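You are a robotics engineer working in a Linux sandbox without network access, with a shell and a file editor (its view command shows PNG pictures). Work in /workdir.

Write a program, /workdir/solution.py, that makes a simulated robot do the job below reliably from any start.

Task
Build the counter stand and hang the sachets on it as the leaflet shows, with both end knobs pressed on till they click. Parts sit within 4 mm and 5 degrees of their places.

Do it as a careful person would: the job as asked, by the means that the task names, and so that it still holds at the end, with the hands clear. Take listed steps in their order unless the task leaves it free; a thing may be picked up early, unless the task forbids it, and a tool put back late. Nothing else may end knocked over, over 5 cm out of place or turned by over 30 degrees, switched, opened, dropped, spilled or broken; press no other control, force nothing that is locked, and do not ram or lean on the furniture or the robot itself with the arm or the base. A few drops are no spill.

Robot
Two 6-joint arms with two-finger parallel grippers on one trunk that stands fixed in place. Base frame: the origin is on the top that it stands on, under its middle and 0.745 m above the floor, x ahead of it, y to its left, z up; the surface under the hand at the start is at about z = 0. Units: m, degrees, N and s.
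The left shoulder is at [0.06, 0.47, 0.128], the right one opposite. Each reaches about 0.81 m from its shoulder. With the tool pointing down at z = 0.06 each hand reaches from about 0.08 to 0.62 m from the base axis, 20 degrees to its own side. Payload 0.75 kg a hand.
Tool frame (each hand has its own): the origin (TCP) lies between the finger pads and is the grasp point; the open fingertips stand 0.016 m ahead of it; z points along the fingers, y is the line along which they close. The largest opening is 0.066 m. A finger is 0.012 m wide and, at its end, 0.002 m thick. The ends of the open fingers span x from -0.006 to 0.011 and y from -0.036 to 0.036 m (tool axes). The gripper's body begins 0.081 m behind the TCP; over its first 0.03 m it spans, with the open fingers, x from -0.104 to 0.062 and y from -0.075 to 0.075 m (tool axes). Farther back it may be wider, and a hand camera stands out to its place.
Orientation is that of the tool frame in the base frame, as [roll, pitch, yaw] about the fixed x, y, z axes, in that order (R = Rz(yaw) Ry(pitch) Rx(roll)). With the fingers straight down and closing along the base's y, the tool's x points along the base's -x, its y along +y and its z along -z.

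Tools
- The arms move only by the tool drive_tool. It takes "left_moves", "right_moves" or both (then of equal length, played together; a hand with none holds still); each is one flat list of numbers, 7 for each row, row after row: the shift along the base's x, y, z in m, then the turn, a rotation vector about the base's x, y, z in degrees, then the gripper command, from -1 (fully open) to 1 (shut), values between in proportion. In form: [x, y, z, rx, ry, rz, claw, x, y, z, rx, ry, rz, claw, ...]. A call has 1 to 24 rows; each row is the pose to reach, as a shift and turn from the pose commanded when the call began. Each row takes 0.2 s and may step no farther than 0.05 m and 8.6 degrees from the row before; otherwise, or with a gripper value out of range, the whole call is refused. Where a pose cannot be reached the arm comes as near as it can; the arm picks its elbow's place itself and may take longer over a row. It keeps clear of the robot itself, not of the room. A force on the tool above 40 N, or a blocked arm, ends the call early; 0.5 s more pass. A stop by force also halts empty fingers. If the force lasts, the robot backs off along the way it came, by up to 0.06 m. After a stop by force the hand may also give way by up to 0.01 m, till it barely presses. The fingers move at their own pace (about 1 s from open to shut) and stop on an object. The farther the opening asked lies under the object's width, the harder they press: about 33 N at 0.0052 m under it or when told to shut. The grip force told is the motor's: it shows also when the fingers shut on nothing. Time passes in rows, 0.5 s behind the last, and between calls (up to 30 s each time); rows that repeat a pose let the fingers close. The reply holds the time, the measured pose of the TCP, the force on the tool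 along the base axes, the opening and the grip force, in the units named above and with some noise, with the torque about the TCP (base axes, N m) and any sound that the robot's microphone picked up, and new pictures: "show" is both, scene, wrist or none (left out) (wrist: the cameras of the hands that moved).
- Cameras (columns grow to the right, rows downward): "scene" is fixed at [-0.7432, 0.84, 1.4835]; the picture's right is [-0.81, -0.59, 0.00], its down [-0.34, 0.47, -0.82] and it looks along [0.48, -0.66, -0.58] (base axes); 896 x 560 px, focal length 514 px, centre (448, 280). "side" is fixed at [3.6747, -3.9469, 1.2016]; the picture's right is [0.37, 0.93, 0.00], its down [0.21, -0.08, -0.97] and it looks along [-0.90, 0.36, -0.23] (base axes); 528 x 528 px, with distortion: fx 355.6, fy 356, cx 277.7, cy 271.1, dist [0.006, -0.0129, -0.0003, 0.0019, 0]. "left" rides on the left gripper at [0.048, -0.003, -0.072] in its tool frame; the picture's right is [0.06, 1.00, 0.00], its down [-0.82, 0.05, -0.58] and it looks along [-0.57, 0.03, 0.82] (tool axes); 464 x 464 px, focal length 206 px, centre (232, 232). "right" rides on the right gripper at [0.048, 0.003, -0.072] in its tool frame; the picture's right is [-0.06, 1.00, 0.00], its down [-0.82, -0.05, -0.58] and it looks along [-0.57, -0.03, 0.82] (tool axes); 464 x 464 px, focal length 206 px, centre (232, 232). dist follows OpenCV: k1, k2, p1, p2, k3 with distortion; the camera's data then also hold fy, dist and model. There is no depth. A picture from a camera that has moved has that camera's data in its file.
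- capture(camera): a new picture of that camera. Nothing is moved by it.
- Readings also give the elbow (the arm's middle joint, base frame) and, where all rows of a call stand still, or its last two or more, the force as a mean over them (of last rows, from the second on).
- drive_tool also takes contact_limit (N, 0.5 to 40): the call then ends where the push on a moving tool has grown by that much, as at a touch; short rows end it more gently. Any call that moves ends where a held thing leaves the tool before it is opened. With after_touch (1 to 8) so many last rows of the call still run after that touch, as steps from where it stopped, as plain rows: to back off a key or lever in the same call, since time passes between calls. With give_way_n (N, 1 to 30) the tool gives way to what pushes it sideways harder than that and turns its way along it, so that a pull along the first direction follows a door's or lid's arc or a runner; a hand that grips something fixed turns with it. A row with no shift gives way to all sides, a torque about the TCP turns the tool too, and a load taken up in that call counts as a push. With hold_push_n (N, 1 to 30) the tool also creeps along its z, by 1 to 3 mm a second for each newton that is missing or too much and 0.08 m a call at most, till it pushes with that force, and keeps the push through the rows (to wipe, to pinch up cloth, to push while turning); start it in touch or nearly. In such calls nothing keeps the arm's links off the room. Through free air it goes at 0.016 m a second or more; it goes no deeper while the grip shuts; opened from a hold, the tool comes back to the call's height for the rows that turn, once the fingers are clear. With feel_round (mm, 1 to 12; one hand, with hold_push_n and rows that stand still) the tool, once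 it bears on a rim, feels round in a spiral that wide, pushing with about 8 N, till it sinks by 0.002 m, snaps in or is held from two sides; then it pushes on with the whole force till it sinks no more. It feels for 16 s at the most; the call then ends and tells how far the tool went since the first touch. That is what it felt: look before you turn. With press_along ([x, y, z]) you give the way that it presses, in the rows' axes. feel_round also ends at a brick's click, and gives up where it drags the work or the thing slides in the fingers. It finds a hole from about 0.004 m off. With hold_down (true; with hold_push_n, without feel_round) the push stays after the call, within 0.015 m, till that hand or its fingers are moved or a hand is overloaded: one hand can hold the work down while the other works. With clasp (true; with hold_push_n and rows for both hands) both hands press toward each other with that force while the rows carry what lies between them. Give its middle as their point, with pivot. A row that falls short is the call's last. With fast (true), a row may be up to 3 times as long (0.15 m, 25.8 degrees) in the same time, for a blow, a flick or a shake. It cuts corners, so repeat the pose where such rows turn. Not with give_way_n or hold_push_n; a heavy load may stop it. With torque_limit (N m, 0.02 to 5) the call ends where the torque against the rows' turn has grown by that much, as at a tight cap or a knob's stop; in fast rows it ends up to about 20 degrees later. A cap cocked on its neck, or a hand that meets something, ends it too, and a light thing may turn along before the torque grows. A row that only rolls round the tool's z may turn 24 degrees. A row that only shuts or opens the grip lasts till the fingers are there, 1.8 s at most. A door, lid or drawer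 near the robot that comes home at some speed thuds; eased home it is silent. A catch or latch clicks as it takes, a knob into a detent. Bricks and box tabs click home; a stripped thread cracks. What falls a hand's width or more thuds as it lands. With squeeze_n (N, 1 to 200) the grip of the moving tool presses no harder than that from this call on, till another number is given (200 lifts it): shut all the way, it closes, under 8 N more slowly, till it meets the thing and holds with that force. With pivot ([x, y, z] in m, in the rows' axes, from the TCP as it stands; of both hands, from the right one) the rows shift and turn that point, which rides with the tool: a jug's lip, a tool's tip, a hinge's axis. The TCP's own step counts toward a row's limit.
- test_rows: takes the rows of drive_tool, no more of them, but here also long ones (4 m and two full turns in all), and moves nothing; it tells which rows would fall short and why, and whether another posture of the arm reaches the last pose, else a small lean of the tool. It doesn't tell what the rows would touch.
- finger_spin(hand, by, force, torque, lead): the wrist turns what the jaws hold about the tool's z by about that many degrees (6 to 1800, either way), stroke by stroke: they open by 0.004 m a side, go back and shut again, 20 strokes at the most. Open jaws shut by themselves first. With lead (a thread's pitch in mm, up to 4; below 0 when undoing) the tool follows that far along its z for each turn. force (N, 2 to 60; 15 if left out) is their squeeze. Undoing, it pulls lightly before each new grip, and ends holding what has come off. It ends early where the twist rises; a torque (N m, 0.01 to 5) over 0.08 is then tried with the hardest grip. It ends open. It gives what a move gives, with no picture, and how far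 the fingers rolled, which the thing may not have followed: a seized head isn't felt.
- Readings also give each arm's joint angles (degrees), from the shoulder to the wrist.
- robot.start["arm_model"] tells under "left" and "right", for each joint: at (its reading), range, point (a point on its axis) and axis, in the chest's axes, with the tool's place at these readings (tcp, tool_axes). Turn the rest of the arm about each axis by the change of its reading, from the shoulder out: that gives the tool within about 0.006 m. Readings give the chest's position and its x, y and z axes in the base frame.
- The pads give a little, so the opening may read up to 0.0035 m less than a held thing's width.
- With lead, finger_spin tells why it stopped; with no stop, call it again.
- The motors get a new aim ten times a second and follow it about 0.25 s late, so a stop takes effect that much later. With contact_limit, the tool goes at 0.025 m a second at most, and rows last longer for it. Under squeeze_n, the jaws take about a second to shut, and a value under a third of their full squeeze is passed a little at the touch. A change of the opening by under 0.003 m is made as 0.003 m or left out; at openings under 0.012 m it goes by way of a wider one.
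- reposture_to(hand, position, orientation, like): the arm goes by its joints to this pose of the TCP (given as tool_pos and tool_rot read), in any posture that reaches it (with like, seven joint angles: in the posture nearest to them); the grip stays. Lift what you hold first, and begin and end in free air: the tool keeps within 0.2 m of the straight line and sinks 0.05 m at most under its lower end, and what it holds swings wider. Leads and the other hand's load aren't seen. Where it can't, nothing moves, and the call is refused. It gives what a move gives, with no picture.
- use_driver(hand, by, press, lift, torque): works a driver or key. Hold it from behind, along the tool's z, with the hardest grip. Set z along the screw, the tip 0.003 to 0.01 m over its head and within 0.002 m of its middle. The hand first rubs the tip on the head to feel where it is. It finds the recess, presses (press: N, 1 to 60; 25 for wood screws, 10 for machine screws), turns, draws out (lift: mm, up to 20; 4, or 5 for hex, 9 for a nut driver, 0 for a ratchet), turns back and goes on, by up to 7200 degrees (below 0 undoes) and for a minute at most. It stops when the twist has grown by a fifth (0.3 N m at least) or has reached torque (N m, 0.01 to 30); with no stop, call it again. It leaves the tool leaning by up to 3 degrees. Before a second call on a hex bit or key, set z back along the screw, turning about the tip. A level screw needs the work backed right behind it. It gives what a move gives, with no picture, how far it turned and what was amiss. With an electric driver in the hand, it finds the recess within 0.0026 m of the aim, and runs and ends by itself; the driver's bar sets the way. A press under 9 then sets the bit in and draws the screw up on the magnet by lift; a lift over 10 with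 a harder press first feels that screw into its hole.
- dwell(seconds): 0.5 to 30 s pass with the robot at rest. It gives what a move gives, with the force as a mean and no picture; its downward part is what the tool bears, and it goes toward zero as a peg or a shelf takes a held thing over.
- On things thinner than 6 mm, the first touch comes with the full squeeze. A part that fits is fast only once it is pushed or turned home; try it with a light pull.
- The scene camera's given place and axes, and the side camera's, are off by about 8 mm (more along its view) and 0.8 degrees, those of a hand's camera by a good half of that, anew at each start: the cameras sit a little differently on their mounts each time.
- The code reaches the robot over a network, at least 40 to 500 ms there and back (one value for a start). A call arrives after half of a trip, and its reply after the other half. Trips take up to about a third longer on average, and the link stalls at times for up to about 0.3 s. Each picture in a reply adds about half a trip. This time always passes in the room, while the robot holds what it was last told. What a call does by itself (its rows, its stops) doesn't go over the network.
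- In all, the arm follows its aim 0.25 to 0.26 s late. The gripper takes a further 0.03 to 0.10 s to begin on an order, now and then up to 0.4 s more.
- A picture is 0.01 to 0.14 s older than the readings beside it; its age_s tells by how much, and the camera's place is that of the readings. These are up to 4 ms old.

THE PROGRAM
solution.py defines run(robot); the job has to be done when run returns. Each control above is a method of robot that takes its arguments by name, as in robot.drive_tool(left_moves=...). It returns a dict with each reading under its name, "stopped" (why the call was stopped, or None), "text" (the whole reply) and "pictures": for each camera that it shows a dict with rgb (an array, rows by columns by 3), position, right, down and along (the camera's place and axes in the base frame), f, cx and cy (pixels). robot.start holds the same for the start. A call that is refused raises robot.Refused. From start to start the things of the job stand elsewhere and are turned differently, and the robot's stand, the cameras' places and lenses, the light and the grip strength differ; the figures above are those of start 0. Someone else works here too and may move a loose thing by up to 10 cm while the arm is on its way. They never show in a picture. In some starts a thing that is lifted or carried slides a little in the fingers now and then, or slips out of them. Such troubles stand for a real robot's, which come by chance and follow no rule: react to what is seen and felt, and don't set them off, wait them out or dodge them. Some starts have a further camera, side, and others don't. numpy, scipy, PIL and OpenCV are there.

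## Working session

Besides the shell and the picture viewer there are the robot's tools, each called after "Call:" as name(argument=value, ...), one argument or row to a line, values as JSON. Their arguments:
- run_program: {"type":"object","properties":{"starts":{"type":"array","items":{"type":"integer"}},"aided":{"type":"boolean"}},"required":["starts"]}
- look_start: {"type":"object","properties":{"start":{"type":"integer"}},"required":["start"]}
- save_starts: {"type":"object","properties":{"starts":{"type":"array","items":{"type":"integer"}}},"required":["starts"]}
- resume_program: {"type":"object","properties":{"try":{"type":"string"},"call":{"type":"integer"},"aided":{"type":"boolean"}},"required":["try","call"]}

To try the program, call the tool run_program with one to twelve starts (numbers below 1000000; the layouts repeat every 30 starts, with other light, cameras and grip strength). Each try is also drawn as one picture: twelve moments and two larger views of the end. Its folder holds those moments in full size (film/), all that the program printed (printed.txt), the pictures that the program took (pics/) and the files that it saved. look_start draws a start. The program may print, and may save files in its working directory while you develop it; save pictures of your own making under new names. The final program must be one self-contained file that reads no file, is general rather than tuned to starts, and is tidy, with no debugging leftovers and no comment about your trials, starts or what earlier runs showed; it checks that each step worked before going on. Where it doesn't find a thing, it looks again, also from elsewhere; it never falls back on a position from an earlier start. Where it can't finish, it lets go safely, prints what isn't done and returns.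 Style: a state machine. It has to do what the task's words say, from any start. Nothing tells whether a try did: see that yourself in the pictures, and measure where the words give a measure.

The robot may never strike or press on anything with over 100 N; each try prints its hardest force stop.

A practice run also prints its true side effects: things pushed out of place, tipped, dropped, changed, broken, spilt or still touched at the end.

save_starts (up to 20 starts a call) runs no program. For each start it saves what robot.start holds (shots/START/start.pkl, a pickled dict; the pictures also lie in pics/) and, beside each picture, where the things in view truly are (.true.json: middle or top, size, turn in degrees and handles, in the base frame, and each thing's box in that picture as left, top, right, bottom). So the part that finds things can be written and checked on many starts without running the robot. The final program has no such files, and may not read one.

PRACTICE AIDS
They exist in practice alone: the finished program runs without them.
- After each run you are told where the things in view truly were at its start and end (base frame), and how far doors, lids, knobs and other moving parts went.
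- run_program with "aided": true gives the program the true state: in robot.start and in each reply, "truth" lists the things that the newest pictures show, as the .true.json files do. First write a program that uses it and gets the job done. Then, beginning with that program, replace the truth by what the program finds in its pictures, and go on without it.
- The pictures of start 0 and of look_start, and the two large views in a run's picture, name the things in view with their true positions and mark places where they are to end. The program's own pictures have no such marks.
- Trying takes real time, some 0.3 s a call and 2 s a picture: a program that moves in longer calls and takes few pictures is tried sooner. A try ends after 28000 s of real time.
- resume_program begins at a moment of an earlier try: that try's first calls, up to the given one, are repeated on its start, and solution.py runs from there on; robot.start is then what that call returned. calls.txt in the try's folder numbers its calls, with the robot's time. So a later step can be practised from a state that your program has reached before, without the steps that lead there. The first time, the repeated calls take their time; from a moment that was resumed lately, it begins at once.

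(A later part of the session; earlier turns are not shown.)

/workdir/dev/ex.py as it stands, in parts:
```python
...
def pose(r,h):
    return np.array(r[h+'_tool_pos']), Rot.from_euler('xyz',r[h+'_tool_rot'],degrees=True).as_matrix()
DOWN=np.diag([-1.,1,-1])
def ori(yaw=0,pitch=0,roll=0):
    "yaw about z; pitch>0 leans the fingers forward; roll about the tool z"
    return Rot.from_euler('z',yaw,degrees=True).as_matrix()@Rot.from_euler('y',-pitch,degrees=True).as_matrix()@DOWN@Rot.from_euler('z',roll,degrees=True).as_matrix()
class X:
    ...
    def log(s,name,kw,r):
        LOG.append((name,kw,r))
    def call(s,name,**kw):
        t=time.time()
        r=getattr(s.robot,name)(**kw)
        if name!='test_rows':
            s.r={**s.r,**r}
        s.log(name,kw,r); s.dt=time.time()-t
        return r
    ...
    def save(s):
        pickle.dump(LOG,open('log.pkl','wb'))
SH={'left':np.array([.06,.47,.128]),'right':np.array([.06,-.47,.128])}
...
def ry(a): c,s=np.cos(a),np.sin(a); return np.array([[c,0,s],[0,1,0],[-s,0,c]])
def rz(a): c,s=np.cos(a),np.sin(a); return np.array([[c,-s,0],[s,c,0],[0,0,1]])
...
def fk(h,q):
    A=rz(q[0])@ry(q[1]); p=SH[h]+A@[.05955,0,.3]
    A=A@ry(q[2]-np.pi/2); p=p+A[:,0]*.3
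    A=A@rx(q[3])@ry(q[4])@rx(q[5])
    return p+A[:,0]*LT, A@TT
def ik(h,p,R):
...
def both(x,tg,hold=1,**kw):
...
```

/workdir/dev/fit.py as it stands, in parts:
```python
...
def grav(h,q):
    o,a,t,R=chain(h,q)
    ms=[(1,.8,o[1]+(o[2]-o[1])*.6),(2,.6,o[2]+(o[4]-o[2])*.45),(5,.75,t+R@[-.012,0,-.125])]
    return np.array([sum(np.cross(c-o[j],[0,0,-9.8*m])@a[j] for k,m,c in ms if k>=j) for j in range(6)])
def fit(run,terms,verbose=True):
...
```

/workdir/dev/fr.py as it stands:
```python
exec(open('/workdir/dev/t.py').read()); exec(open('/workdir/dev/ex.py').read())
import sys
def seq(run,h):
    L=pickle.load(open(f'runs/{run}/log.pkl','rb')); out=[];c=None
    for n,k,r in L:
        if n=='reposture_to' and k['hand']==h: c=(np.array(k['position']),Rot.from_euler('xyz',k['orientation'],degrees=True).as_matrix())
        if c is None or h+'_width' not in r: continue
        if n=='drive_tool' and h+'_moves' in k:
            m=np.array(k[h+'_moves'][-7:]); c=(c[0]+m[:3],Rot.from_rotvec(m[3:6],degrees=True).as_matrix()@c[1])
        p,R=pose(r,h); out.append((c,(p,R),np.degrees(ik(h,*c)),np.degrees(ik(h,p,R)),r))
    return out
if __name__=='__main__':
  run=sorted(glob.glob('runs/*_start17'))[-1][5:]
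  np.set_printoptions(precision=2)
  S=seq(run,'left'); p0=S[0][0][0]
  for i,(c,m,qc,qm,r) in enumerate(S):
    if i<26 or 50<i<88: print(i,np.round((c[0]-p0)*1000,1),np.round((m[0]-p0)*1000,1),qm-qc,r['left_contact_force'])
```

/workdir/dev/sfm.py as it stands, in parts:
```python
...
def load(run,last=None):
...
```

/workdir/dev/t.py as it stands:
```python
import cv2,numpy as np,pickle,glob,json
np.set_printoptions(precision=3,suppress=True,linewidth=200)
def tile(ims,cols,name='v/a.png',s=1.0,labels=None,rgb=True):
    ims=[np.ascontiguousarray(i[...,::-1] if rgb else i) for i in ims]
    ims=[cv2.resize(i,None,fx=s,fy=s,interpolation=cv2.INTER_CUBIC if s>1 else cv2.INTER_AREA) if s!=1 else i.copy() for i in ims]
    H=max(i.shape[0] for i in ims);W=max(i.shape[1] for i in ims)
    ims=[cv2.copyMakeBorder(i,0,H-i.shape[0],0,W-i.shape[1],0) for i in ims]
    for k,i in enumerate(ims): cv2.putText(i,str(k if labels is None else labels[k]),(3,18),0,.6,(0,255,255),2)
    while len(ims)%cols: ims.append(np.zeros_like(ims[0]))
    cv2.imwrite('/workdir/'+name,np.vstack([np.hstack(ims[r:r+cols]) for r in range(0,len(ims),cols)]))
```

```bash
cd /workdir; python3 - <<'E'
exec(open('dev/sfm.py').read().split("if __name__")[0])
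np.set_printoptions(precision=5)
for run in('005_start17','005_start21'):
  V=load(run)
  for h in SH:
    t=np.array([v['tool'][1].T@(v['p']-v['tool'][0]) for v in V if v['h']==h][1:]); R=Rot.from_matrix([v['tool'][1].T@v['R'] for v in V if v['h']==h][1:])
    print(h,t.mean(0),t.std(0),R.mean().as_rotvec(),np.degrees((R*R.mean().inv()).as_rotvec().std(0)))
    d=np.array([fk(h,v['q'])[0]-v['tool'][0] for v in V if v['h']==h][1:]);print('   fk',d.mean(0),d.std(0))
  print(R.mean().as_matrix())
  for v in V[-6:]: print(v['h'],v['p'],v['tool'][0],v['w'])
exec(open('dev/fr.py').read().split("if __name__")[0])
for run in('006_start17','006_start1'):
  for h in SH:
    S=seq(run,h); d=np.array([qm-qc for c,m,qc,qm,r in S[2:]]); lo,hi=np.percentile(d,[3,97],axis=0)
    exec(open('dev/fit.py').read().split('def fit')[0].split('least_squares\n')[1])
    print(run,h,'mid',np.round((lo+hi)/2,2),'half',np.round((hi-lo)/2,2),'grav',np.round(grav(h,np.radians(S[3][3])),2))
E
```

```text
left [ 0.04786 -0.00324 -0.07229] [0.00043 0.00043 0.0003 ] [-0.49097 -0.46168  1.45972] [0.03842 0.04153 0.03321]
   fk [-0.00006  0.00002 -0.00002] [0.00022 0.00021 0.0002 ]
right [ 0.04717  0.00314 -0.07145] [0.00027 0.00034 0.00018] [-0.46961 -0.49844  1.57423] [0.05006 0.03786 0.03607]
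   fk [ 0.00001 -0.00012 -0.00004] [0.00021 0.00021 0.0003 ]
[[-0.05971 -0.81627 -0.57458]
 [ 0.99822 -0.04886 -0.03431]
 [-0.00007 -0.5756   0.81773]]
left [0.2529 0.4175 0.3553] [0.3002 0.4198 0.2824] 0.0061
right [ 0.2501 -0.0987  0.3321] [ 0.2975 -0.1017  0.2609] 0.0061
left [0.2529 0.4175 0.3552] [0.3002 0.4198 0.2824] 0.0
right [ 0.2502 -0.0989  0.3321] [ 0.2976 -0.102   0.2609] 0.0
left [0.2528 0.4174 0.3552] [0.3002 0.4196 0.2824] 0.0659
right [ 0.2504 -0.0985  0.3319] [ 0.2981 -0.1016  0.2606] 0.0656
left [ 0.04798 -0.00295 -0.07219] [0.00026 0.00042 0.00021] [-0.49058 -0.46272  1.45944] [0.06734 0.03837 0.0343 ]
   fk [-0.00006  0.0001   0.00003] [0.0002  0.00021 0.00029]
right [ 0.04714  0.00288 -0.07146] [0.0002  0.00035 0.00016] [-0.46853 -0.49905  1.57425] [0.03731 0.06486 0.0327 ]
   fk [-0.00008  0.00001  0.00004] [0.00021 0.00019 0.00026]
[[-0.06    -0.81644 -0.5743 ]
 [ 0.9982  -0.04852 -0.0353 ]
 [ 0.00096 -0.57538  0.81788]]
left [0.2532 0.4178 0.355 ] [0.3008 0.4189 0.2824] 0.0059
right [ 0.2513 -0.0993  0.3315] [ 0.2981 -0.102   0.26  ] 0.0059
left [0.2532 0.4178 0.3551] [0.3008 0.4189 0.2824] 0.0
right [ 0.2521 -0.0986  0.3305] [ 0.2995 -0.1013  0.2593] 0.0
left [0.2531 0.4178 0.3551] [0.3008 0.4189 0.2825] 0.0657
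right [ 0.252  -0.0986  0.3304] [ 0.2993 -0.1014  0.2591] 0.0657
006_start17 left mid [-0.05  0.75  0.43 -0.02  0.01  0.01] half [0.3  0.73 0.75 0.35 0.42 0.41] grav [ 0.    4.12  3.15 -0.07  0.16  0.  ]
006_start17 right mid [ 0.02  0.38  0.5   0.06  0.09 -0.02] half [0.46 0.52 0.55 0.44 0.44 0.64] grav [ 0.    1.33  3.27  0.16  0.29 -0.  ]
006_start1 left mid [-0.03  0.78  0.48 -0.05  0.01 -0.06] half [0.33 0.71 0.64 0.36 0.4  0.44] grav [ 0.    4.12  3.16 -0.07  0.16  0.  ]
006_start1 right mid [ 0.04  0.34  0.51  0.09  0.1  -0.01] half [0.46 0.53 0.62 0.53 0.46 0.6 ] grav [ 0.    1.32  3.27  0.16  0.29 -0.  ]
```

```bash
cd /workdir; cat dev/ex.py > solution.py; sed -n '/^def chain/,/^def fit/p' dev/fit.py | head -n -1 >> solution.py; cat >> solution.py <<'E'
KS=np.radians([0,.19,.15,.3,.3,.3]); FR=np.radians([.25,.55,.55,.3,.3,.35])
def run(robot):
    x=X(robot); C={}
    def rep(h,p,R):
        C[h]=ik(h,np.array(p),R); return x.call('reposture_to',hand=h,position=list(p),orientation=[float(a) for a in Rot.from_matrix(R).as_euler('xyz',degrees=True)])
    def play(Q,**kw):
        m={}
        for h,L in Q.items():
            p0,R0=fk(h,C[h]); m[h+'_moves']=[float(v) for q in L for p,R in [fk(h,q)] for v in [*(p-p0),*Rot.from_matrix(R@R0.T).as_rotvec(degrees=True),-1]]; C[h]=L[-1]
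        return x.call('drive_tool',**m,**kw)
    home={'left':(np.array((.3,.17,.23)),ori(-30,10)),'right':(np.array((.28,-.3,.21)),ori(20,30))}
    for h in SH: rep(h,*home[h])
    rng=np.random.default_rng(0); res={}
    for it in range(12):
      for var in range(5):
        Q={};T={}
        for h in SH:
            p=home[h][0]+rng.normal(0,.008,3); R=Rot.from_rotvec(rng.normal(0,1,3),degrees=True).as_matrix()@home[h][1]
            qt=ik(h,p,R); q0=ik(h,*pose(x.r,h)); c=qt-KS*grav(h,qt); s=np.sign(qt-q0); T[h]=(p,qt)
            mid=(C[h]+c)/2
            seq={0:[0,0],1:[1,1,1,1,0],2:[1.5,-1.3,1.1,-.9,.7,-.5,.3,0],3:[1.3,1.3,-1.1,-1.1,.9,.9,-.7,-.7,.5,.5,0],4:[2.5,-2.5,2.2,-2,1.7,-1.4,1,-.5,0]}[var]
            Q[h]=[mid]+[c+s*FR*k for k in seq]
        play(Q)
        for h in SH:
            p,R=pose(x.r,h); res.setdefault((var,h),[]).append(np.r_[(p-T[h][0])*1000,np.degrees(ik(h,p,R)-T[h][1])])
    np.set_printoptions(precision=2,suppress=True,linewidth=200)
    for k,v in sorted(res.items()): print(k,'mean',np.mean(v,0),'std',np.std(v,0))
    def cam(h,target,dist,yaw,elev,row=-20):
        "camera at dist from target, looking along yaw, elev degrees down; target row degrees above the picture's middle"
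        d=rz(np.radians(yaw))@ry(np.radians(elev))[:,0]; R=ori(yaw,90-elev-35-row); p=np.array(target)-d*dist-R@[.0475,0,-.072]
        q=ik(h,p,R)
        print(h,target,p,None if q is None else np.degrees(q))
        if q is None: return
        up=lambda p,R:(np.array([p[0],p[1],max(p[2],.2)]),R)
        for tg in (up(*pose(x.r,h)),up(p,R),(p+[0,0,.007],R)):
            if ik(h,*tg) is not None: both(x,{h:tg})
        x.call('dwell',seconds=.5); x.call('drive_tool',**{h+'_moves':[0,0,0,0,0,0,-1]},show='wrist')
    both(x,{'left':((.3,.42,.28),ori(0))})
    for a in [((.17,-.112,.015),.17,40,80),((.17,-.112,.015),.15,130,55),((.17,-.112,.015),.13,70,50),((.42,-.115,.02),.13,10,60),((.42,-.115,.02),.13,80,45),((.42,0,.012),.2,60,75),
              ((.4,-.28,.015),.17,80,55),((.42,-.37,.015),.15,-40,75),((.42,-.31,.015),.2,0,85),((.42,-.22,.015),.16,20,75),((.32,-.33,.02),.15,-30,70),((.49,-.31,.04),.17,0,50),((.261,-.22,.12),.13,60,35),((.331,-.274,.08),.14,-10,45)]: cam('right',*a)
    both(x,{'right':((.3,-.3,.28),ori(0))})
    for a in [((.17,.33,.01),.13,-90,60),((.17,.33,.01),.13,-130,45),((.41,.38,.015),.13,-80,45),((.41,.33,.015),.14,0,75),((.42,.11,.02),.13,-60,50),((.56,.28,.05),.14,0,45),((.56,.3,.05),.15,-15,40)]: cam('left',*a)
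    both(x,{'left':((.3,.2,.25),ori(0))})
    x.save()
E
```

```text
(no output)
```

Call:
run_program(
  starts=[17],
)

```text
start 17: the program ran to its end; ended at 341 s after 170 calls; force stops 0; side effects: none; picture: runs/007_start17/film.png
truly, at the start (base frame, m): stand foot middle [0.387, -0.002, 0.016], turned -93.0 degrees; post middle [0.261, 0.21, 0.076], turned -90.0 degrees; post middle [0.261, -0.22, 0.076], turned -90.0 degrees; peg rail middle [0.421, 0.3, 0.015], turned -90.0 degrees; hazelnut sachet middle [0.253, 0.163, 0.053], turned 168.0 degrees; pistachio sachet middle [0.331, -0.274, 0.053], turned -90.0 degrees; chickpea sachet middle [0.314, 0.38, 0.053], turned 27.0 degrees; raisin sachet middle [0.242, -0.266, 0.053], turned 22.0 degrees; post middle [0.261, 0.28, 0.076], turned -90.0 degrees; post middle [0.171, -0.112, 0.015], turned -131.0 degrees; peg rail middle [0.42, -0.31, 0.015], turned -90.0 degrees; raisin sachet middle [0.342, 0.309, 0.053], turned -39.0 degrees; chickpea sachet middle [0.271, -0.414, 0.053], turned 174.0 degrees; pistachio sachet middle [0.31, -0.178, 0.053], turned -114.0 degrees; hazelnut sachet middle [0.349, 0.233, 0.053], turned -122.0 degrees; header sign middle [0.488, -0.31, 0.039], turned -90.0 degrees
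truly, at the end (base frame, m): stand foot middle [0.387, -0.002, 0.016], turned -93.0 degrees; post middle [0.261, 0.21, 0.076], turned -90.0 degrees; post middle [0.261, -0.22, 0.076], turned -90.0 degrees; peg rail middle [0.427, 0.33, 0.015], turned -90.0 degrees; hazelnut sachet middle [0.253, 0.163, 0.053], turned 168.0 degrees; pistachio sachet middle [0.331, -0.274, 0.053], turned -90.0 degrees; chickpea sachet middle [0.314, 0.38, 0.053], turned 27.0 degrees; raisin sachet middle [0.242, -0.266, 0.053], turned 22.0 degrees; post middle [0.261, 0.28, 0.076], turned -90.0 degrees; post middle [0.171, -0.112, 0.015], turned -131.0 degrees; peg rail middle [0.42, -0.31, 0.015], turned -90.0 degrees; raisin sachet middle [0.342, 0.309, 0.053], turned -39.0 degrees; chickpea sachet middle [0.271, -0.414, 0.053], turned 174.0 degrees; pistachio sachet middle [0.31, -0.178, 0.053], turned -114.0 degrees; hazelnut sachet middle [0.349, 0.233, 0.053], turned -122.0 degrees; header sign middle [0.488, -0.31, 0.039], turned -90.0 degrees
04 -0.02 -0.04] std [0.6  0.76 1.52 0.1  0.27 0.21 0.11 0.15 0.13]
(2, 'right') mean [-0.18  0.11 -0.45  0.03  0.09 -0.02  0.05  0.08 -0.  ] std [0.53 0.59 0.63 0.17 0.11 0.13 0.2  0.12 0.31]
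(3, 'left') mean [-0.47  0.24  0.01 -0.   -0.1   0.12 -0.06 -0.04 -0.  ] std [0.67 0.31 0.7  0.08 0.13 0.14 0.1  0.09 0.16]
(3, 'right') mean [-0.38  0.28 -0.52  0.2   0.1   0.   -0.14  0.11  0.24] std [0.46 0.52 0.67 0.2  0.11 0.07 0.2  0.1  0.31]
(4, 'left') mean [-0.03  0.04  0.16 -0.01 -0.04  0.02  0.03 -0.02 -0.  ] std [0.5  0.41 0.65 0.06 0.12 0.13 0.1  0.14 0.12]
(4, 'right') mean [-0.31  0.16 -0.49  0.11  0.08  0.   -0.06  0.09  0.12] std [0.38 0.53 0.62 0.19 0.11 0.1  0.17 0.14 0.25]
right (0.17, -0.112, 0.015) [ 0.18 -0.1   0.11] [70.66 11.46 98.96  2.65 73.9  29.83]
right (0.17, -0.112, 0.015) [ 0.18 -0.12  0.09] [ 60.65   3.2  116.82  23.02  54.93 -81.87]
right (0.17, -0.112, 0.015) [ 0.17 -0.12  0.07] [ 73.9   -3.57 130.62  -3.51  28.05   6.64]
right (0.42, -0.115, 0.02) [ 0.42 -0.12  0.08] [ 48.26  25.43  85.08 -10.89  58.08  43.11]
right (0.42, -0.115, 0.02) [ 0.42 -0.13  0.07] [ 35.45  19.23  99.75  30.95  43.   -64.14]
right (0.42, 0, 0.012) [ 0.42 -0.    0.13] None
right (0.4, -0.28, 0.015) [ 0.4  -0.31  0.1 ] [ 16.36   1.85 114.99  21.7   55.96 -74.75]
right (0.42, -0.37, 0.015) [ 0.43 -0.38  0.09] [ 14.44   9.21 105.83   0.    64.95  54.44]
right (0.42, -0.31, 0.015) [ 0.44 -0.31  0.14] [21.25 17.79 84.47  3.61 87.08 20.77]
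right (0.42, -0.22, 0.015) [ 0.43 -0.22  0.1 ] [34.58 20.03 87.87  0.   72.1  14.58]
right (0.32, -0.33, 0.02) [ 0.32 -0.33  0.09] [ 30.86  -6.97 124.94  -5.06  59.69  63.33]
right (0.49, -0.31, 0.04) [ 0.45 -0.31  0.13] [ 27.31   2.63 110.72 -15.85  45.25  36.38]
right (0.261, -0.22, 0.12) [ 0.25 -0.24  0.17] [ 43.42 -33.24 140.42  18.45  35.42 -28.06]
right (0.331, -0.274, 0.08) [ 0.31 -0.27  0.14] [ 55.16 -13.15 126.8  -32.62  57.33  80.93]
left (0.17, 0.33, 0.01) [0.17 0.33 0.07] [-38.61 -33.9  154.34 -15.07  51.05  60.03]
left (0.17, 0.33, 0.01) [0.18 0.34 0.06] [-15.86 -18.12 148.76 -30.    65.87 130.64]
left (0.41, 0.38, 0.015) [0.41 0.39 0.07] [  3.97   5.91 120.72 -36.84  56.02 105.77]
left (0.41, 0.33, 0.015) [0.42 0.33 0.08] [-21.18  11.49 104.65   0.    63.86 -21.18]
left (0.42, 0.11, 0.02) [0.41 0.12 0.07] [-41.65  18.61  98.76 -12.1   39.39  26.14]
left (0.56, 0.28, 0.05) [0.54 0.28 0.11] [-26.67  17.21  95.04  19.54  42.14 -38.25]
left (0.56, 0.3, 0.05) [0.53 0.31 0.11] [-20.26  10.1  106.57   6.31  28.59  -9.86]
```

```bash
cd /workdir; cat runs/007_start17/printed.txt | cut -c1-200
```

```text
(0, 'left') mean [-0.56  0.55 -0.47 -0.04 -0.13  0.25  0.05 -0.09 -0.08] std [1.6  1.62 3.44 0.22 0.6  0.53 0.17 0.3  0.32]
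(0, 'right') mean [-0.41 -0.55 -1.19 -0.09 -0.04  0.21  0.13 -0.06 -0.13] std [1.3  1.27 2.2  0.3  0.37 0.45 0.21 0.27 0.31]
(1, 'left') mean [-0.02 -0.3   0.72 -0.02 -0.03 -0.08 -0.01 -0.   -0.01] std [0.78 0.94 0.74 0.16 0.12 0.08 0.07 0.16 0.19]
(1, 'right') mean [-0.48 -0.01 -0.76  0.09  0.08  0.03 -0.    0.13  0.11] std [0.61 1.06 0.74 0.27 0.2  0.19 0.24 0.18 0.37]
(2, 'left') mean [-0.09 -0.01  0.18  0.01 -0.04  0.02 -0.04 -0.02 -0.04] std [0.6  0.76 1.52 0.1  0.27 0.21 0.11 0.15 0.13]
(2, 'right') mean [-0.18  0.11 -0.45  0.03  0.09 -0.02  0.05  0.08 -0.  ] std [0.53 0.59 0.63 0.17 0.11 0.13 0.2  0.12 0.31]
(3, 'left') mean [-0.47  0.24  0.01 -0.   -0.1   0.12 -0.06 -0.04 -0.  ] std [0.67 0.31 0.7  0.08 0.13 0.14 0.1  0.09 0.16]
(3, 'right') mean [-0.38  0.28 -0.52  0.2   0.1   0.   -0.14  0.11  0.24] std [0.46 0.52 0.67 0.2  0.11 0.07 0.2  0.1  0.31]
(4, 'left') mean [-0.03  0.04  0.16 -0.01 -0.04  0.02  0.03 -0.02 -0.  ] std [0.5  0.41 0.65 0.06 0.12 0.13 0.1  0.14 0.12]
(4, 'right') mean [-0.31  0.16 -0.49  0.11  0.08  0.   -0.06  0.09  0.12] std [0.38 0.53 0.62 0.19 0.11 0.1  0.17 0.14 0.25]
right (0.17, -0.112, 0.015) [ 0.18 -0.1   0.11] [70.66 11.46 98.96  2.65 73.9  29.83]
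right (0.17, -0.112, 0.015) [ 0.18 -0.12  0.09] [ 60.65   3.2  116.82  23.02  54.93 -81.87]
right (0.17, -0.112, 0.015) [ 0.17 -0.12  0.07] [ 73.9   -3.57 130.62  -3.51  28.05   6.64]
right (0.42, -0.115, 0.02) [ 0.42 -0.12  0.08] [ 48.26  25.43  85.08 -10.89  58.08  43.11]
right (0.42, -0.115, 0.02) [ 0.42 -0.13  0.07] [ 35.45  19.23  99.75  30.95  43.   -64.14]
right (0.42, 0, 0.012) [ 0.42 -0.    0.13] None
right (0.4, -0.28, 0.015) [ 0.4  -0.31  0.1 ] [ 16.36   1.85 114.99  21.7   55.96 -74.75]
right (0.42, -0.37, 0.015) [ 0.43 -0.38  0.09] [ 14.44   9.21 105.83   0.    64.95  54.44]
right (0.42, -0.31, 0.015) [ 0.44 -0.31  0.14] [21.25 17.79 84.47  3.61 87.08 20.77]
right (0.42, -0.22, 0.015) [ 0.43 -0.22  0.1 ] [34.58 20.03 87.87  0.   72.1  14.58]
right (0.32, -0.33, 0.02) [ 0.32 -0.33  0.09] [ 30.86  -6.97 124.94  -5.06  59.69  63.33]
right (0.49, -0.31, 0.04) [ 0.45 -0.31  0.13] [ 27.31   2.63 110.72 -15.85  45.25  36.38]
right (0.261, -0.22, 0.12) [ 0.25 -0.24  0.17] [ 43.42 -33.24 140.42  18.45  35.42 -28.06]
right (0.331, -0.274, 0.08) [ 0.31 -0.27  0.14] [ 55.16 -13.15 126.8  -32.62  57.33  80.93]
left (0.17, 0.33, 0.01) [0.17 0.33 0.07] [-38.61 -33.9  154.34 -15.07  51.05  60.03]
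left (0.17, 0.33, 0.01) [0.18 0.34 0.06] [-15.86 -18.12 148.76 -30.    65.87 130.64]
left (0.41, 0.38, 0.015) [0.41 0.39 0.07] [  3.97   5.91 120.72 -36.84  56.02 105.77]
left (0.41, 0.33, 0.015) [0.42 0.33 0.08] [-21.18  11.49 104.65   0.    63.86 -21.18]
left (0.42, 0.11, 0.02) [0.41 0.12 0.07] [-41.65  18.61  98.76 -12.1   39.39  26.14]
left (0.56, 0.28, 0.05) [0.54 0.28 0.11] [-26.67  17.21  95.04  19.54  42.14 -38.25]
left (0.56, 0.3, 0.05) [0.53 0.31 0.11] [-20.26  10.1  106.57   6.31  28.59  -9.86]
```

```bash
cd /workdir; mkdir -p src; cat > src/10_geom.py <<'E'
import itertools
import math
from collections import namedtuple

import cv2
import numpy as np
from scipy import ndimage, sparse
from scipy.sparse.csgraph import connected_components
from scipy.spatial.transform import Rotation

cv2.setNumThreads(1)

# ----------------------------------------------------------------------------
# Geometry.  Poses are 4 x 4 matrices; lengths are metres, angles radians.
# ----------------------------------------------------------------------------
MM = 1e-3
DEG = math.pi / 180
EX, EY, EZ = np.eye(3)


def unit(v):
    v = np.asarray(v, float)
    return v / np.maximum(np.linalg.norm(v, axis=-1, keepdims=True), 1e-12)


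def norm(v):
    return np.linalg.norm(v, axis=-1)


def skew(v):
    s = np.zeros(v.shape[:-1] + (3, 3))
    s[..., 0, 1], s[..., 0, 2], s[..., 1, 2] = -v[..., 2], v[..., 1], -v[..., 0]
    return s - s.swapaxes(-1, -2)


def rot(rotvec):
    return cv2.Rodrigues(np.asarray(rotvec, float).reshape(3, 1))[0]


def rotvec(R):
    return Rotation.from_matrix(R).as_rotvec()


def axis_rot(axis, angle):
    """Turn(s) about the coordinate axis 0, 1 or 2."""
    c, s = np.cos(angle), np.sin(angle)
    i, j = (axis + 1) % 3, (axis + 2) % 3
    R = np.zeros(np.shape(angle) + (3, 3))
    R[..., axis, axis] = 1
    R[..., i, i], R[..., j, j], R[..., j, i], R[..., i, j] = c, c, s, -s
    return R


def pose(p=(0, 0, 0), R=np.eye(3)):
    p, R = np.asarray(p, float), np.asarray(R, float)
    T = np.zeros(np.broadcast_shapes(p.shape[:-1], R.shape[:-2]) + (4, 4))
    T[..., :3, :3], T[..., :3, 3], T[..., 3, 3] = R, p, 1
    return T


def flat_pose(x, y, z, yaw):
    return pose((x, y, z), axis_rot(2, yaw))


def inv(T):
    Rt = T[..., :3, :3].swapaxes(-1, -2)
    return pose(-(Rt @ T[..., :3, 3:])[..., 0], Rt)


def apply(T, points):
    return np.asarray(points, float) @ T[:3, :3].T + T[:3, 3]


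def shifted(T, d):
    T = T.copy()
    T[..., :3, 3] += d
    return T


def turned(T, R, about):
    """T turned by R (base axes) about a point."""
    return pose(about - R @ about, R) @ T


def blend(A, B, s):
    turn = rotvec(B[:3, :3] @ A[:3, :3].T)
    return pose(A[:3, 3] + s * (B[:3, 3] - A[:3, 3]), rot(s * turn) @ A[:3, :3])


def gap(A, B):
    """Distance and angle between two poses."""
    cos = (np.sum(A[:3, :3] * B[:3, :3]) - 1) / 2
    return norm(A[:3, 3] - B[:3, 3]), math.acos(np.clip(cos, -1, 1))


def angle(u, v):
    return math.acos(np.clip(unit(u) @ unit(v), -1, 1))


def wrap(a):
    return (a + math.pi) % (2 * math.pi) - math.pi


def yaw_of(v):
    return math.atan2(v[1], v[0])


def frame(z, x):
    """Axes with the given z and with x as near as can be to the given x."""
    z = unit(z)
    x = unit(np.asarray(x, float) - z * (z @ x))
    return np.column_stack([x, np.cross(z, x), z])


def swing(u, v):
    """The smallest turn that takes direction u to direction v."""
    return rot(unit(np.cross(u, v)) * angle(u, v))


def hand_axes(yaw, lean=0.0, roll=0.0):
    """Fingers down, leaning toward `yaw`; unrolled, the camera looks that way too."""
    return axis_rot(2, yaw) @ axis_rot(1, math.pi - lean) @ axis_rot(2, roll)


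# ----------------------------------------------------------------------------
# Arm kinematics.  Joints: waist, shoulder, elbow, forearm, wrist, tool roll.
# ----------------------------------------------------------------------------
HANDS = ("left", "right")
SHOULDER = {"left": np.array([0.06, 0.47, 0.128]), "right": np.array([0.06, -0.47, 0.128])}
JOINT_SIGN = {"left": np.array([-1, 1, 1, -1, 1, -1]), "right": np.ones(6)}
UPPER_ARM = np.array([0.05955, 0.0, 0.3])
FOREARM, HAND_LENGTH = 0.3, 0.1997
TOOL_AXES = np.array([[0, 0, 1.0], [0, 1, 0], [-1, 0, 0]])
JOINT_LOW = np.array([-170, -98, 14, -165, -100, -170]) * DEG
JOINT_HIGH = np.array([170, 66, 168, 165, 122, 170]) * DEG


def chain(hand, q):
    """Elbow, wrist, joint axes and tool pose; q may be a stack of joint vectors."""
    A0 = axis_rot(2, q[..., 0])
    elbow = SHOULDER[hand] + A0 @ axis_rot(1, q[..., 1]) @ UPPER_ARM
    A2 = A0 @ axis_rot(1, q[..., 1] + q[..., 2] - math.pi / 2)
    wrist = elbow + A2[..., 0] * FOREARM
    A4 = A2 @ axis_rot(0, q[..., 3]) @ axis_rot(1, q[..., 4])
    axes = np.stack([A0[..., 2], A0[..., 1], A0[..., 1], A2[..., 0], A4[..., 1], A4[..., 0]], -2)
    tool = pose(wrist + A4[..., 0] * HAND_LENGTH, A4 @ axis_rot(0, q[..., 5]) @ TOOL_AXES)
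    return elbow, wrist, axes, tool


def fk(hand, q):
    return chain(hand, q)[3]


def ik(hand, T):
    """Joints for tool pose(s), elbow up and wrist bent down; NaN out of reach."""
    w = T[..., :3, 3] - T[..., :3, 2] * HAND_LENGTH - SHOULDER[hand]
    r, d, a = np.hypot(w[..., 0], w[..., 1]), norm(w), norm(UPPER_ARM)
    cos = (a * a + d * d - FOREARM ** 2) / (2 * a * d)
    rise = np.arctan2(w[..., 2], r) + np.arccos(np.where(np.abs(cos) <= 1, cos, np.nan))
    q0 = np.arctan2(w[..., 1], w[..., 0])
    q1 = math.pi / 2 - rise - math.atan2(UPPER_ARM[0], UPPER_ARM[2])
    slope = np.arctan2(w[..., 2] - a * np.sin(rise), r - a * np.cos(rise))
    M = (axis_rot(2, q0) @ axis_rot(1, -slope)).swapaxes(-1, -2) @ T[..., :3, :3] @ TOOL_AXES.T
    return np.stack([q0, q1, math.pi / 2 - q1 - slope,
                     np.arctan2(M[..., 1, 0], -M[..., 2, 0]),
                     np.arccos(np.clip(M[..., 0, 0], -1, 1)),
                     np.arctan2(M[..., 0, 1], M[..., 0, 2])], -1)


def joint_points(hand, elbow, wrist):
    return np.array([SHOULDER[hand], SHOULDER[hand], elbow, elbow, wrist, wrist])


def gravity_torque(hand, q, load=0.0):
    """What the arm's weight and a load at the TCP (kg) put on each joint."""
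    elbow, wrist, axes, tool = chain(hand, q)
    points = joint_points(hand, elbow, wrist)
    masses = [(1, 0.8, 0.4 * points[1] + 0.6 * elbow), (2, 0.6, 0.55 * elbow + 0.45 * wrist),
              (5, 0.75, apply(tool, (-0.012, 0, -0.125))), (5, load, tool[:3, 3])]
    torque = np.zeros(6)
    for last, kg, at in masses:
        lever = at - points[:last + 1]
        torque[:last + 1] += 9.8 * kg * (axes[:last + 1, 1] * lever[:, 0] - axes[:last + 1, 0] * lever[:, 1])
    return torque


def read_tool(reply, hand):
    R = Rotation.from_euler("xyz", reply[hand + "_tool_rot"], degrees=True).as_matrix()
    return pose(reply[hand + "_tool_pos"], R)


def read_camera(picture):
    axes = np.array([picture["right"], picture["down"], picture["along"]], float).T
    return pose(picture["position"], Rotation.from_matrix(axes).as_matrix())


E
cat > src/20_calib.py <<'E'
# ----------------------------------------------------------------------------
# Calibration.  The readings are off by joint offsets, a tilt of each arm's
# base and the camera's seat; a bundle adjustment on the hand pictures finds them.
# ----------------------------------------------------------------------------
class ArmModel:
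    """Turns read poses into true ones and back."""
    OFFSET, TILT, SHIFT, CAM_SHIFT, CAM_TURN, FLEX = (
        slice(0, 6), slice(6, 8), slice(8, 11), slice(11, 14), slice(14, 17), slice(17, 20))
    SIGMA = np.r_[[2 * DEG] * 6, [0.5 * DEG] * 2, [0.7 * MM] * 3, [4 * MM] * 3, [0.3 * DEG] * 3,
                  [0.05 * DEG, 0.1 * DEG, 0.2 * DEG]]

    def __init__(self, hand, nominal_mount):
        self.hand = hand
        self.nominal_mount = nominal_mount
        self.params = np.zeros(len(self.SIGMA))

    def base(self, params):
        R = rot([*params[self.TILT], 0])
        return shifted(turned(np.eye(4), R, SHOULDER[self.hand]), params[self.SHIFT])

    def mount(self, params=None):
        params = self.params if params is None else params
        return pose(self.nominal_mount[:3, 3] + params[self.CAM_SHIFT],
                    rot(params[self.CAM_TURN]) @ self.nominal_mount[:3, :3])

    def offsets(self, q, params):
        flex = np.zeros(6)
        flex[[1, 2, 4]] = params[self.FLEX]
        return params[self.OFFSET] + flex * gravity_torque(self.hand, q)

    def tool(self, q, params=None):
        """True tool pose at read joints q."""
        params = self.params if params is None else params
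        return self.base(params) @ fk(self.hand, q + self.offsets(q, params))

    def rough_joints(self, T):
        """Read joints for true tool pose(s), leaving out the flex."""
        return ik(self.hand, inv(self.base(self.params)) @ T) - self.params[self.OFFSET]

    def joints(self, T):
        q = self.rough_joints(T)
        return q + self.params[self.OFFSET] - self.offsets(q, self.params)


class View:
    """One picture from a hand camera with the arm's state when it was taken."""

    def __init__(self, model, picture, width):
        self.model, self.hand, self.width = model, model.hand, width
        self.rgb = np.ascontiguousarray(picture["rgb"])
        self.f = float(picture["f"])
        self.centre = np.array([picture["cx"], picture["cy"]]) - 0.5
        self.read = read_camera(picture)
        self.cache = {}
        self.place()

    def place(self):
        self.q = ik(self.hand, self.read @ inv(self.model.nominal_mount))
        self.tool = self.model.tool(self.q)
        self.set_camera(self.tool @ self.model.mount())

    def set_camera(self, T):
        self.T, self.eye, self.R = T, T[:3, 3], T[:3, :3]

    def project(self, points):
        """Pixels and depths of base-frame points."""
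        c = (points - self.eye) @ self.R
        return c[..., :2] / np.maximum(c[..., 2:], 5 * MM) * self.f + self.centre, c[..., 2]

    def rays(self, pixels):
        n = (np.asarray(pixels, float) - self.centre) / self.f
        return unit(np.concatenate([n, np.ones(n.shape[:-1] + (1,))], -1) @ self.R.T)

    def on_plane(self, pixels, z):
        d = self.rays(pixels)
        return self.eye + d * ((z - self.eye[2]) / np.minimum(d[..., 2], -1e-3))[..., None]

    def inside(self, pixels, depth, border=2):
        h, w = self.rgb.shape[:2]
        u, v = pixels[..., 0], pixels[..., 1]
        return (depth > 0.01) & (u >= border) & (v >= border) & (u <= w - 1 - border) & (v <= h - 1 - border)


def steady_dark(views):
    """Per pixel, how bright it gets over the views: only the fingers stay dark."""
    return np.percentile([v.rgb.max(2) for v in views], 80, axis=0).astype(np.float32)


def feature_tracks(views):
    """SIFT tracks as (view index, track index, pixel) per observation."""
    sift = cv2.SIFT_create(900, contrastThreshold=0.012, enable_precise_upscale=True)
    fingers = {h: cv2.dilate((steady_dark([v for v in views if v.hand == h]) < 75).astype(np.uint8),
                             np.ones((9, 9), np.uint8)) for h in HANDS}
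    pixels, descriptors, rays = [], [], []
    for view in views:
        keys, d = sift.detectAndCompute(cv2.cvtColor(view.rgb, cv2.COLOR_RGB2GRAY), 1 - fingers[view.hand])
        pixels.append(np.array([k.pt for k in keys]))
        descriptors.append(np.sqrt(d / d.sum(1, keepdims=True)))
        rays.append(view.rays(pixels[-1]))
    first = np.cumsum([0] + [len(p) for p in pixels])
    links = []
    for a, b in itertools.combinations(range(len(views)), 2):
        A, B = views[a], views[b]
        if A.R[:, 2] @ B.R[:, 2] < 0.35:
            continue
        alike = descriptors[a] @ descriptors[b].T
        i, j = np.arange(len(alike)), alike.argmax(1)
        best, mutual = alike[i, j], alike.max(0)[j] == alike[i, j]
        alike[i, j] = 0
        off_plane = np.abs(np.sum(np.cross(rays[a], rays[b][j]) * unit(A.eye - B.eye), 1))
        keep = mutual & (1 - best < 0.64 * (1 - alike.max(1))) & (off_plane < 0.2)
        i, j = i[keep], j[keep]
        if len(i) < 14:
            continue
        _, inliers = cv2.findEssentialMat((pixels[a][i] - A.centre) / A.f, (pixels[b][j] - B.centre) / B.f,
                                          np.eye(3), cv2.USAC_FAST, 0.99, 1.0 / A.f)
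        if inliers is not None and inliers.sum() >= 12:
            keep = inliers.ravel() > 0
            links.append(np.column_stack([i[keep] + first[a], j[keep] + first[b]]))
    links = np.vstack(links)
    graph = sparse.coo_matrix((np.ones(len(links)), links.T), (first[-1], first[-1]))
    track = connected_components(graph, directed=False)[1]
    owner = np.repeat(np.arange(len(views)), np.diff(first))
    length = np.bincount(track)
    distinct = np.bincount(np.unique(track * len(views) + owner) // len(views))
    keep = ((length >= 3) & (length == distinct))[track]
    return owner[keep], np.unique(track[keep], return_inverse=True)[1], np.vstack(pixels)[keep]


def camera_jacobian(view):
    """How the view's camera shifts and turns with each parameter of its arm."""
    model, columns = view.model, []
    T0 = model.tool(view.q) @ model.mount()
    for step in np.eye(len(model.params)) * 1e-5:
        T = model.tool(view.q, model.params + step) @ model.mount(model.params + step)
        turn = T[:3, :3] @ T0[:3, :3].T
        columns.append(np.r_[T[:3, 3] - T0[:3, 3], turn[2, 1], turn[0, 2], turn[1, 0]] / 1e-5)
    return np.array(columns).T


class Bundle:
    """Fits both arm models to the feature tracks of a set of views."""
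    VIEW_SIGMA = np.r_[[0.15 * MM] * 3, [0.02 * DEG] * 3]
    PIXEL_SIGMA = 0.5

    def __init__(self, models, views):
        self.models, self.views = models, views
        self.owner, self.track, self.pixels = feature_tracks(views)
        self.count = self.track.max() + 1
        some = np.zeros(self.count, int)
        some[self.track] = np.arange(len(self.track))
        self.origin = np.array([views[k].eye for k in self.owner[some]])
        self.bearing = np.array([views[self.owner[i]].rays(self.pixels[i]) for i in some])
        self.nearness = np.full(self.count, 2.0)
        self.noise = np.zeros((len(views), 6))
        self.error = np.zeros(len(self.track))

    def points(self):
        return self.origin + self.bearing / self.nearness[:, None]

    def step(self, scale, extra=None):
        """One robust Gauss-Newton step; `extra` adds (Hessian, gradient) on the arm parameters."""
        views, k, t, n, m = self.views, self.owner, self.track, self.count, len(self.views)
        eye = np.array([v.eye for v in views]) + self.noise[:, :3]
        Rt = np.array([rot(e[3:]) @ v.R for v, e in zip(views, self.noise)])[k].swapaxes(1, 2)
        f, centre = np.array([v.f for v in views])[k, None], np.array([v.centre for v in views])[k]
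        u1 = unit(np.cross(self.bearing, (0.3, 0.5, 0.8)))
        u2 = np.cross(self.bearing, u1)
        world = self.bearing[t] + self.nearness[t, None] * (self.origin[t] - eye[k])
        c = (Rt @ world[..., None])[..., 0]
        z = np.maximum(c[:, 2:], 0.05)
        miss = c[:, :2] / z * f + centre - self.pixels
        self.error = norm(miss)
        weight = 1 / np.sqrt(1 + (self.error[:, None] / scale) ** 2) / self.PIXEL_SIGMA
        J = np.concatenate([np.broadcast_to(np.eye(2), (len(k), 2, 2)), -(c[:, :2] / z)[..., None]], 2)
        J = J @ Rt * (f / z * weight)[..., None]
        miss = (miss * weight)[..., None]
        Jc = np.concatenate([-J * self.nearness[t, None, None], J @ skew(world)], 2)
        Jp = J @ np.stack([u1[t], u2[t], self.origin[t] - eye[k]], 2)

        def summed(index, size, values):
            total = np.zeros((size,) + values.shape[1:])
            np.add.at(total, index, values)
            return total

        def diagonal(blocks):
            return sparse.bsr_matrix((blocks, np.arange(len(blocks)), np.arange(len(blocks) + 1))).tocsr()

        JcT, JpT = Jc.swapaxes(1, 2), Jp.swapaxes(1, 2)
        point_inverse = diagonal(np.linalg.inv(summed(t, n, JpT @ Jp) + np.diag([1, 1, 0.3])))
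        point_gradient = summed(t, n, JpT @ miss).ravel()
        rows, columns = np.broadcast_arrays(6 * k[:, None, None] + np.arange(6)[:, None],
                                            3 * t[:, None, None] + np.arange(3))
        mixed = sparse.csr_matrix(((JcT @ Jp).ravel(), (rows.ravel(), columns.ravel())), (6 * m, 3 * n))
        S = (diagonal(summed(k, m, JcT @ Jc)) - mixed @ point_inverse @ mixed.T).toarray()
        g = summed(k, m, JcT @ miss).ravel() - mixed @ (point_inverse @ point_gradient)

        size = len(ArmModel.SIGMA)
        A = np.hstack([np.zeros((6 * m, 2 * size)), np.eye(6 * m)])
        for i, view in enumerate(views):
            at = HANDS.index(view.hand) * size
            A[6 * i:6 * i + 6, at:at + size] = camera_jacobian(view)
        prior = np.r_[ArmModel.SIGMA, ArmModel.SIGMA, np.tile(self.VIEW_SIGMA, m)] ** -2.0
        now = np.r_[self.models["left"].params, self.models["right"].params, self.noise.ravel()]
        H, g = A.T @ S @ A + np.diag(prior), A.T @ g + prior * now
        if extra is not None:
            H[:2 * size, :2 * size] += extra[0]
            g[:2 * size] += extra[1]
        change = -np.linalg.solve(H, g)
        moved = -(point_inverse @ (point_gradient + mixed.T @ (A @ change))).reshape(n, 3)
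        for i, hand in enumerate(HANDS):
            self.models[hand].params += change[i * size:(i + 1) * size]
        self.noise += change[2 * size:].reshape(m, 6)
        self.bearing = unit(self.bearing + u1 * moved[:, :1] + u2 * moved[:, 1:2])
        self.nearness = np.clip(self.nearness + moved[:, 2], 0.05, 15)
        for view in views:
            view.place()


E
cat > dev/u.py <<'E'
import os
os.environ['OPENBLAS_NUM_THREADS']='1'
exec(open('/workdir/dev/t.py').read())
for _f in sorted(glob.glob('/workdir/src/[1-8]*.py')): exec(compile(open(_f).read(),_f,'exec'))
import time,sys
def load_views(run,models=None):
    L=pickle.load(open(f'/workdir/runs/{run}/log.pkl','rb'))
    P=[(i,h,r) for i,(n,k,r) in enumerate(L) for h in HANDS if h in r.get('pictures',{}) and h+'_width' in r]
    if models is None:
        models={}
        for h in HANDS:
            M=np.array([inv(read_tool(r,h))@read_camera(r['pictures'][h]) for i,g,r in P if g==h])
            models[h]=ArmModel(h,pose(M[:,:3,3].mean(0),Rotation.from_matrix(M[:,:3,:3]).mean().as_matrix()))
    V=[]
    for i,h,r in P: V.append(View(models[h],r['pictures'][h],r[h+'_width'])); V[-1].i=i
    return models,V
def showp(models):
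    for h,m in models.items():
        p=m.params; print(h[0],'off',np.round(p[:6]/DEG,2),'tilt',np.round(p[6:8]/DEG,2),'sh',np.round(p[8:11]/MM,1),'cam',np.round(p[11:14]/MM,1),np.round(p[14:17]/DEG,2),'flex',np.round(p[17:]/DEG,2))
E
python3 - <<'E'
exec(open('dev/u.py').read())
for run in ('005_start17','005_start21'):
  for sub in (slice(0,24),slice(24,48),slice(0,None)):
    models,V=load_views(run); V=[v for v in V if v.width>.06][sub]
    t=time.time(); B=Bundle(models,V); t1=time.time()
    for s in [30,30,10,10,4,4,2,1,1,.7,.7]: B.step(s)
    print(run,len(V),len(B.error),'med',np.median(B.error).round(3),(B.error<1.5).mean().round(2),'t',round(t1-t,1),round(time.time()-t1,1),'noise',B.noise.std(0)/np.r_[[MM]*3,[DEG]*3]); showp(models)
  pickle.dump({h:(m.nominal_mount,m.params) for h,m in models.items()},open(f'runs/{run}/cal.pkl','wb'))
  if '17' in run:
    m,V=load_views('007_start17',models); tile([v.rgb for v in V[2:14]],4); tile([v.rgb for v in V[14:]],4,'v/b.png',labels=range(12,30))
E
```

```text
005_start17 24 2511 med 0.28 0.89 t 2.5 0.9 noise [0.051 0.054 0.042 0.005 0.006 0.008]
l off [-0.87  0.44 -0.    2.77  1.88 -0.3 ] tilt [ 0.35 -0.33] sh [-0.  -0.1 -0. ] cam [ 5.8  1.7 -6.8] [-0.16 -0.   -0.02] flex [-0.02 -0.01 -0.05]
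r off [ 0.26 -0.21  0.02 -0.22  1.41  0.77] tilt [0.01 0.33] sh [0.  0.1 0. ] cam [ 2.7 -1.2  4.8] [-0.3  -0.14  0.02] flex [-0.01  0.01 -0.05]
005_start17 24 2469 med 0.257 0.89 t 2.3 0.9 noise [0.051 0.052 0.049 0.004 0.008 0.008]
l off [-0.89  0.32 -0.13  2.81  1.89 -0.29] tilt [ 0.34 -0.24] sh [-0.   0.1 -0. ] cam [ 5.9  1.6 -6.8] [-0.16  0.01 -0.02] flex [-0.01  0.04 -0.04]
r off [ 0.25 -0.09  0.15 -0.2   1.31  0.74] tilt [0.06 0.25] sh [ 0.  -0.1  0. ] cam [ 2.6 -1.   4.4] [-0.29 -0.11  0.02] flex [-0.01 -0.02  0.  ]
005_start17 81 12726 med 0.343 0.82 t 13.7 2.8 noise [0.066 0.066 0.058 0.007 0.008 0.011]
l off [-0.83  0.33 -0.08  2.77  1.87 -0.28] tilt [ 0.44 -0.23] sh [ 0.  -0.2 -0.1] cam [ 6.   1.6 -6.9] [-0.18 -0.   -0.02] flex [-0.    0.02 -0.04]
r off [ 0.25 -0.2   0.2  -0.19  1.3   0.77] tilt [0.02 0.36] sh [-0.   0.2  0. ] cam [ 2.5 -1.1  4.5] [-0.3  -0.08  0.02] flex [-0.01 -0.02 -0.  ]
005_start21 24 2727 med 0.249 0.93 t 1.8 0.8 noise [0.039 0.04  0.036 0.005 0.005 0.005]
l off [ 0.72 -0.39 -0.22 -0.29  2.07  0.92] tilt [-0.02  0.5 ] sh [ 0.  -0.5 -0. ] cam [-0.6 -2.4 -3.3] [0.42 0.06 0.03] flex [-0.01 -0.01  0.01]
r off [ 1.06  0.53 -0.09 -1.59 -0.86 -3.46] tilt [ 0.1  -0.49] sh [-0.   0.5  0. ] cam [ 6.3 -0.7 -2.6] [ 0.12 -0.21 -0.07] flex [-0.    0.01 -0.05]
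005_start21 24 3006 med 0.241 0.94 t 1.8 0.8 noise [0.055 0.046 0.058 0.006 0.006 0.006]
l off [ 0.45 -0.33 -0.38 -0.25  2.13  0.92] tilt [0.04 0.5 ] sh [ 0.  -0.1 -0. ] cam [-0.4 -2.5 -3. ] [0.41 0.02 0.03] flex [-0.01  0.01 -0.06]
r off [ 1.05  0.35  0.18 -1.52 -0.8  -3.39] tilt [ 0.06 -0.5 ] sh [-0.   0.1  0. ] cam [ 6.7 -0.5 -2.7] [ 0.13 -0.27 -0.07] flex [-0.   -0.04 -0.03]
005_start21 81 14385 med 0.338 0.87 t 10.2 2.8 noise [0.069 0.059 0.065 0.01  0.01  0.011]
l off [ 0.7  -0.39 -0.29 -0.29  2.12  0.92] tilt [0.18 0.53] sh [ 0.  -0.8 -0.1] cam [-0.4 -2.4 -3.4] [0.4  0.04 0.03] flex [-0.   -0.    0.04]
r off [ 1.04  0.46 -0.01 -1.56 -0.82 -3.4 ] tilt [ 0.06 -0.41] sh [-0.   0.8  0. ] cam [ 6.5 -0.9 -2.7] [ 0.11 -0.24 -0.07] flex [ 0.   -0.01 -0.03]
```

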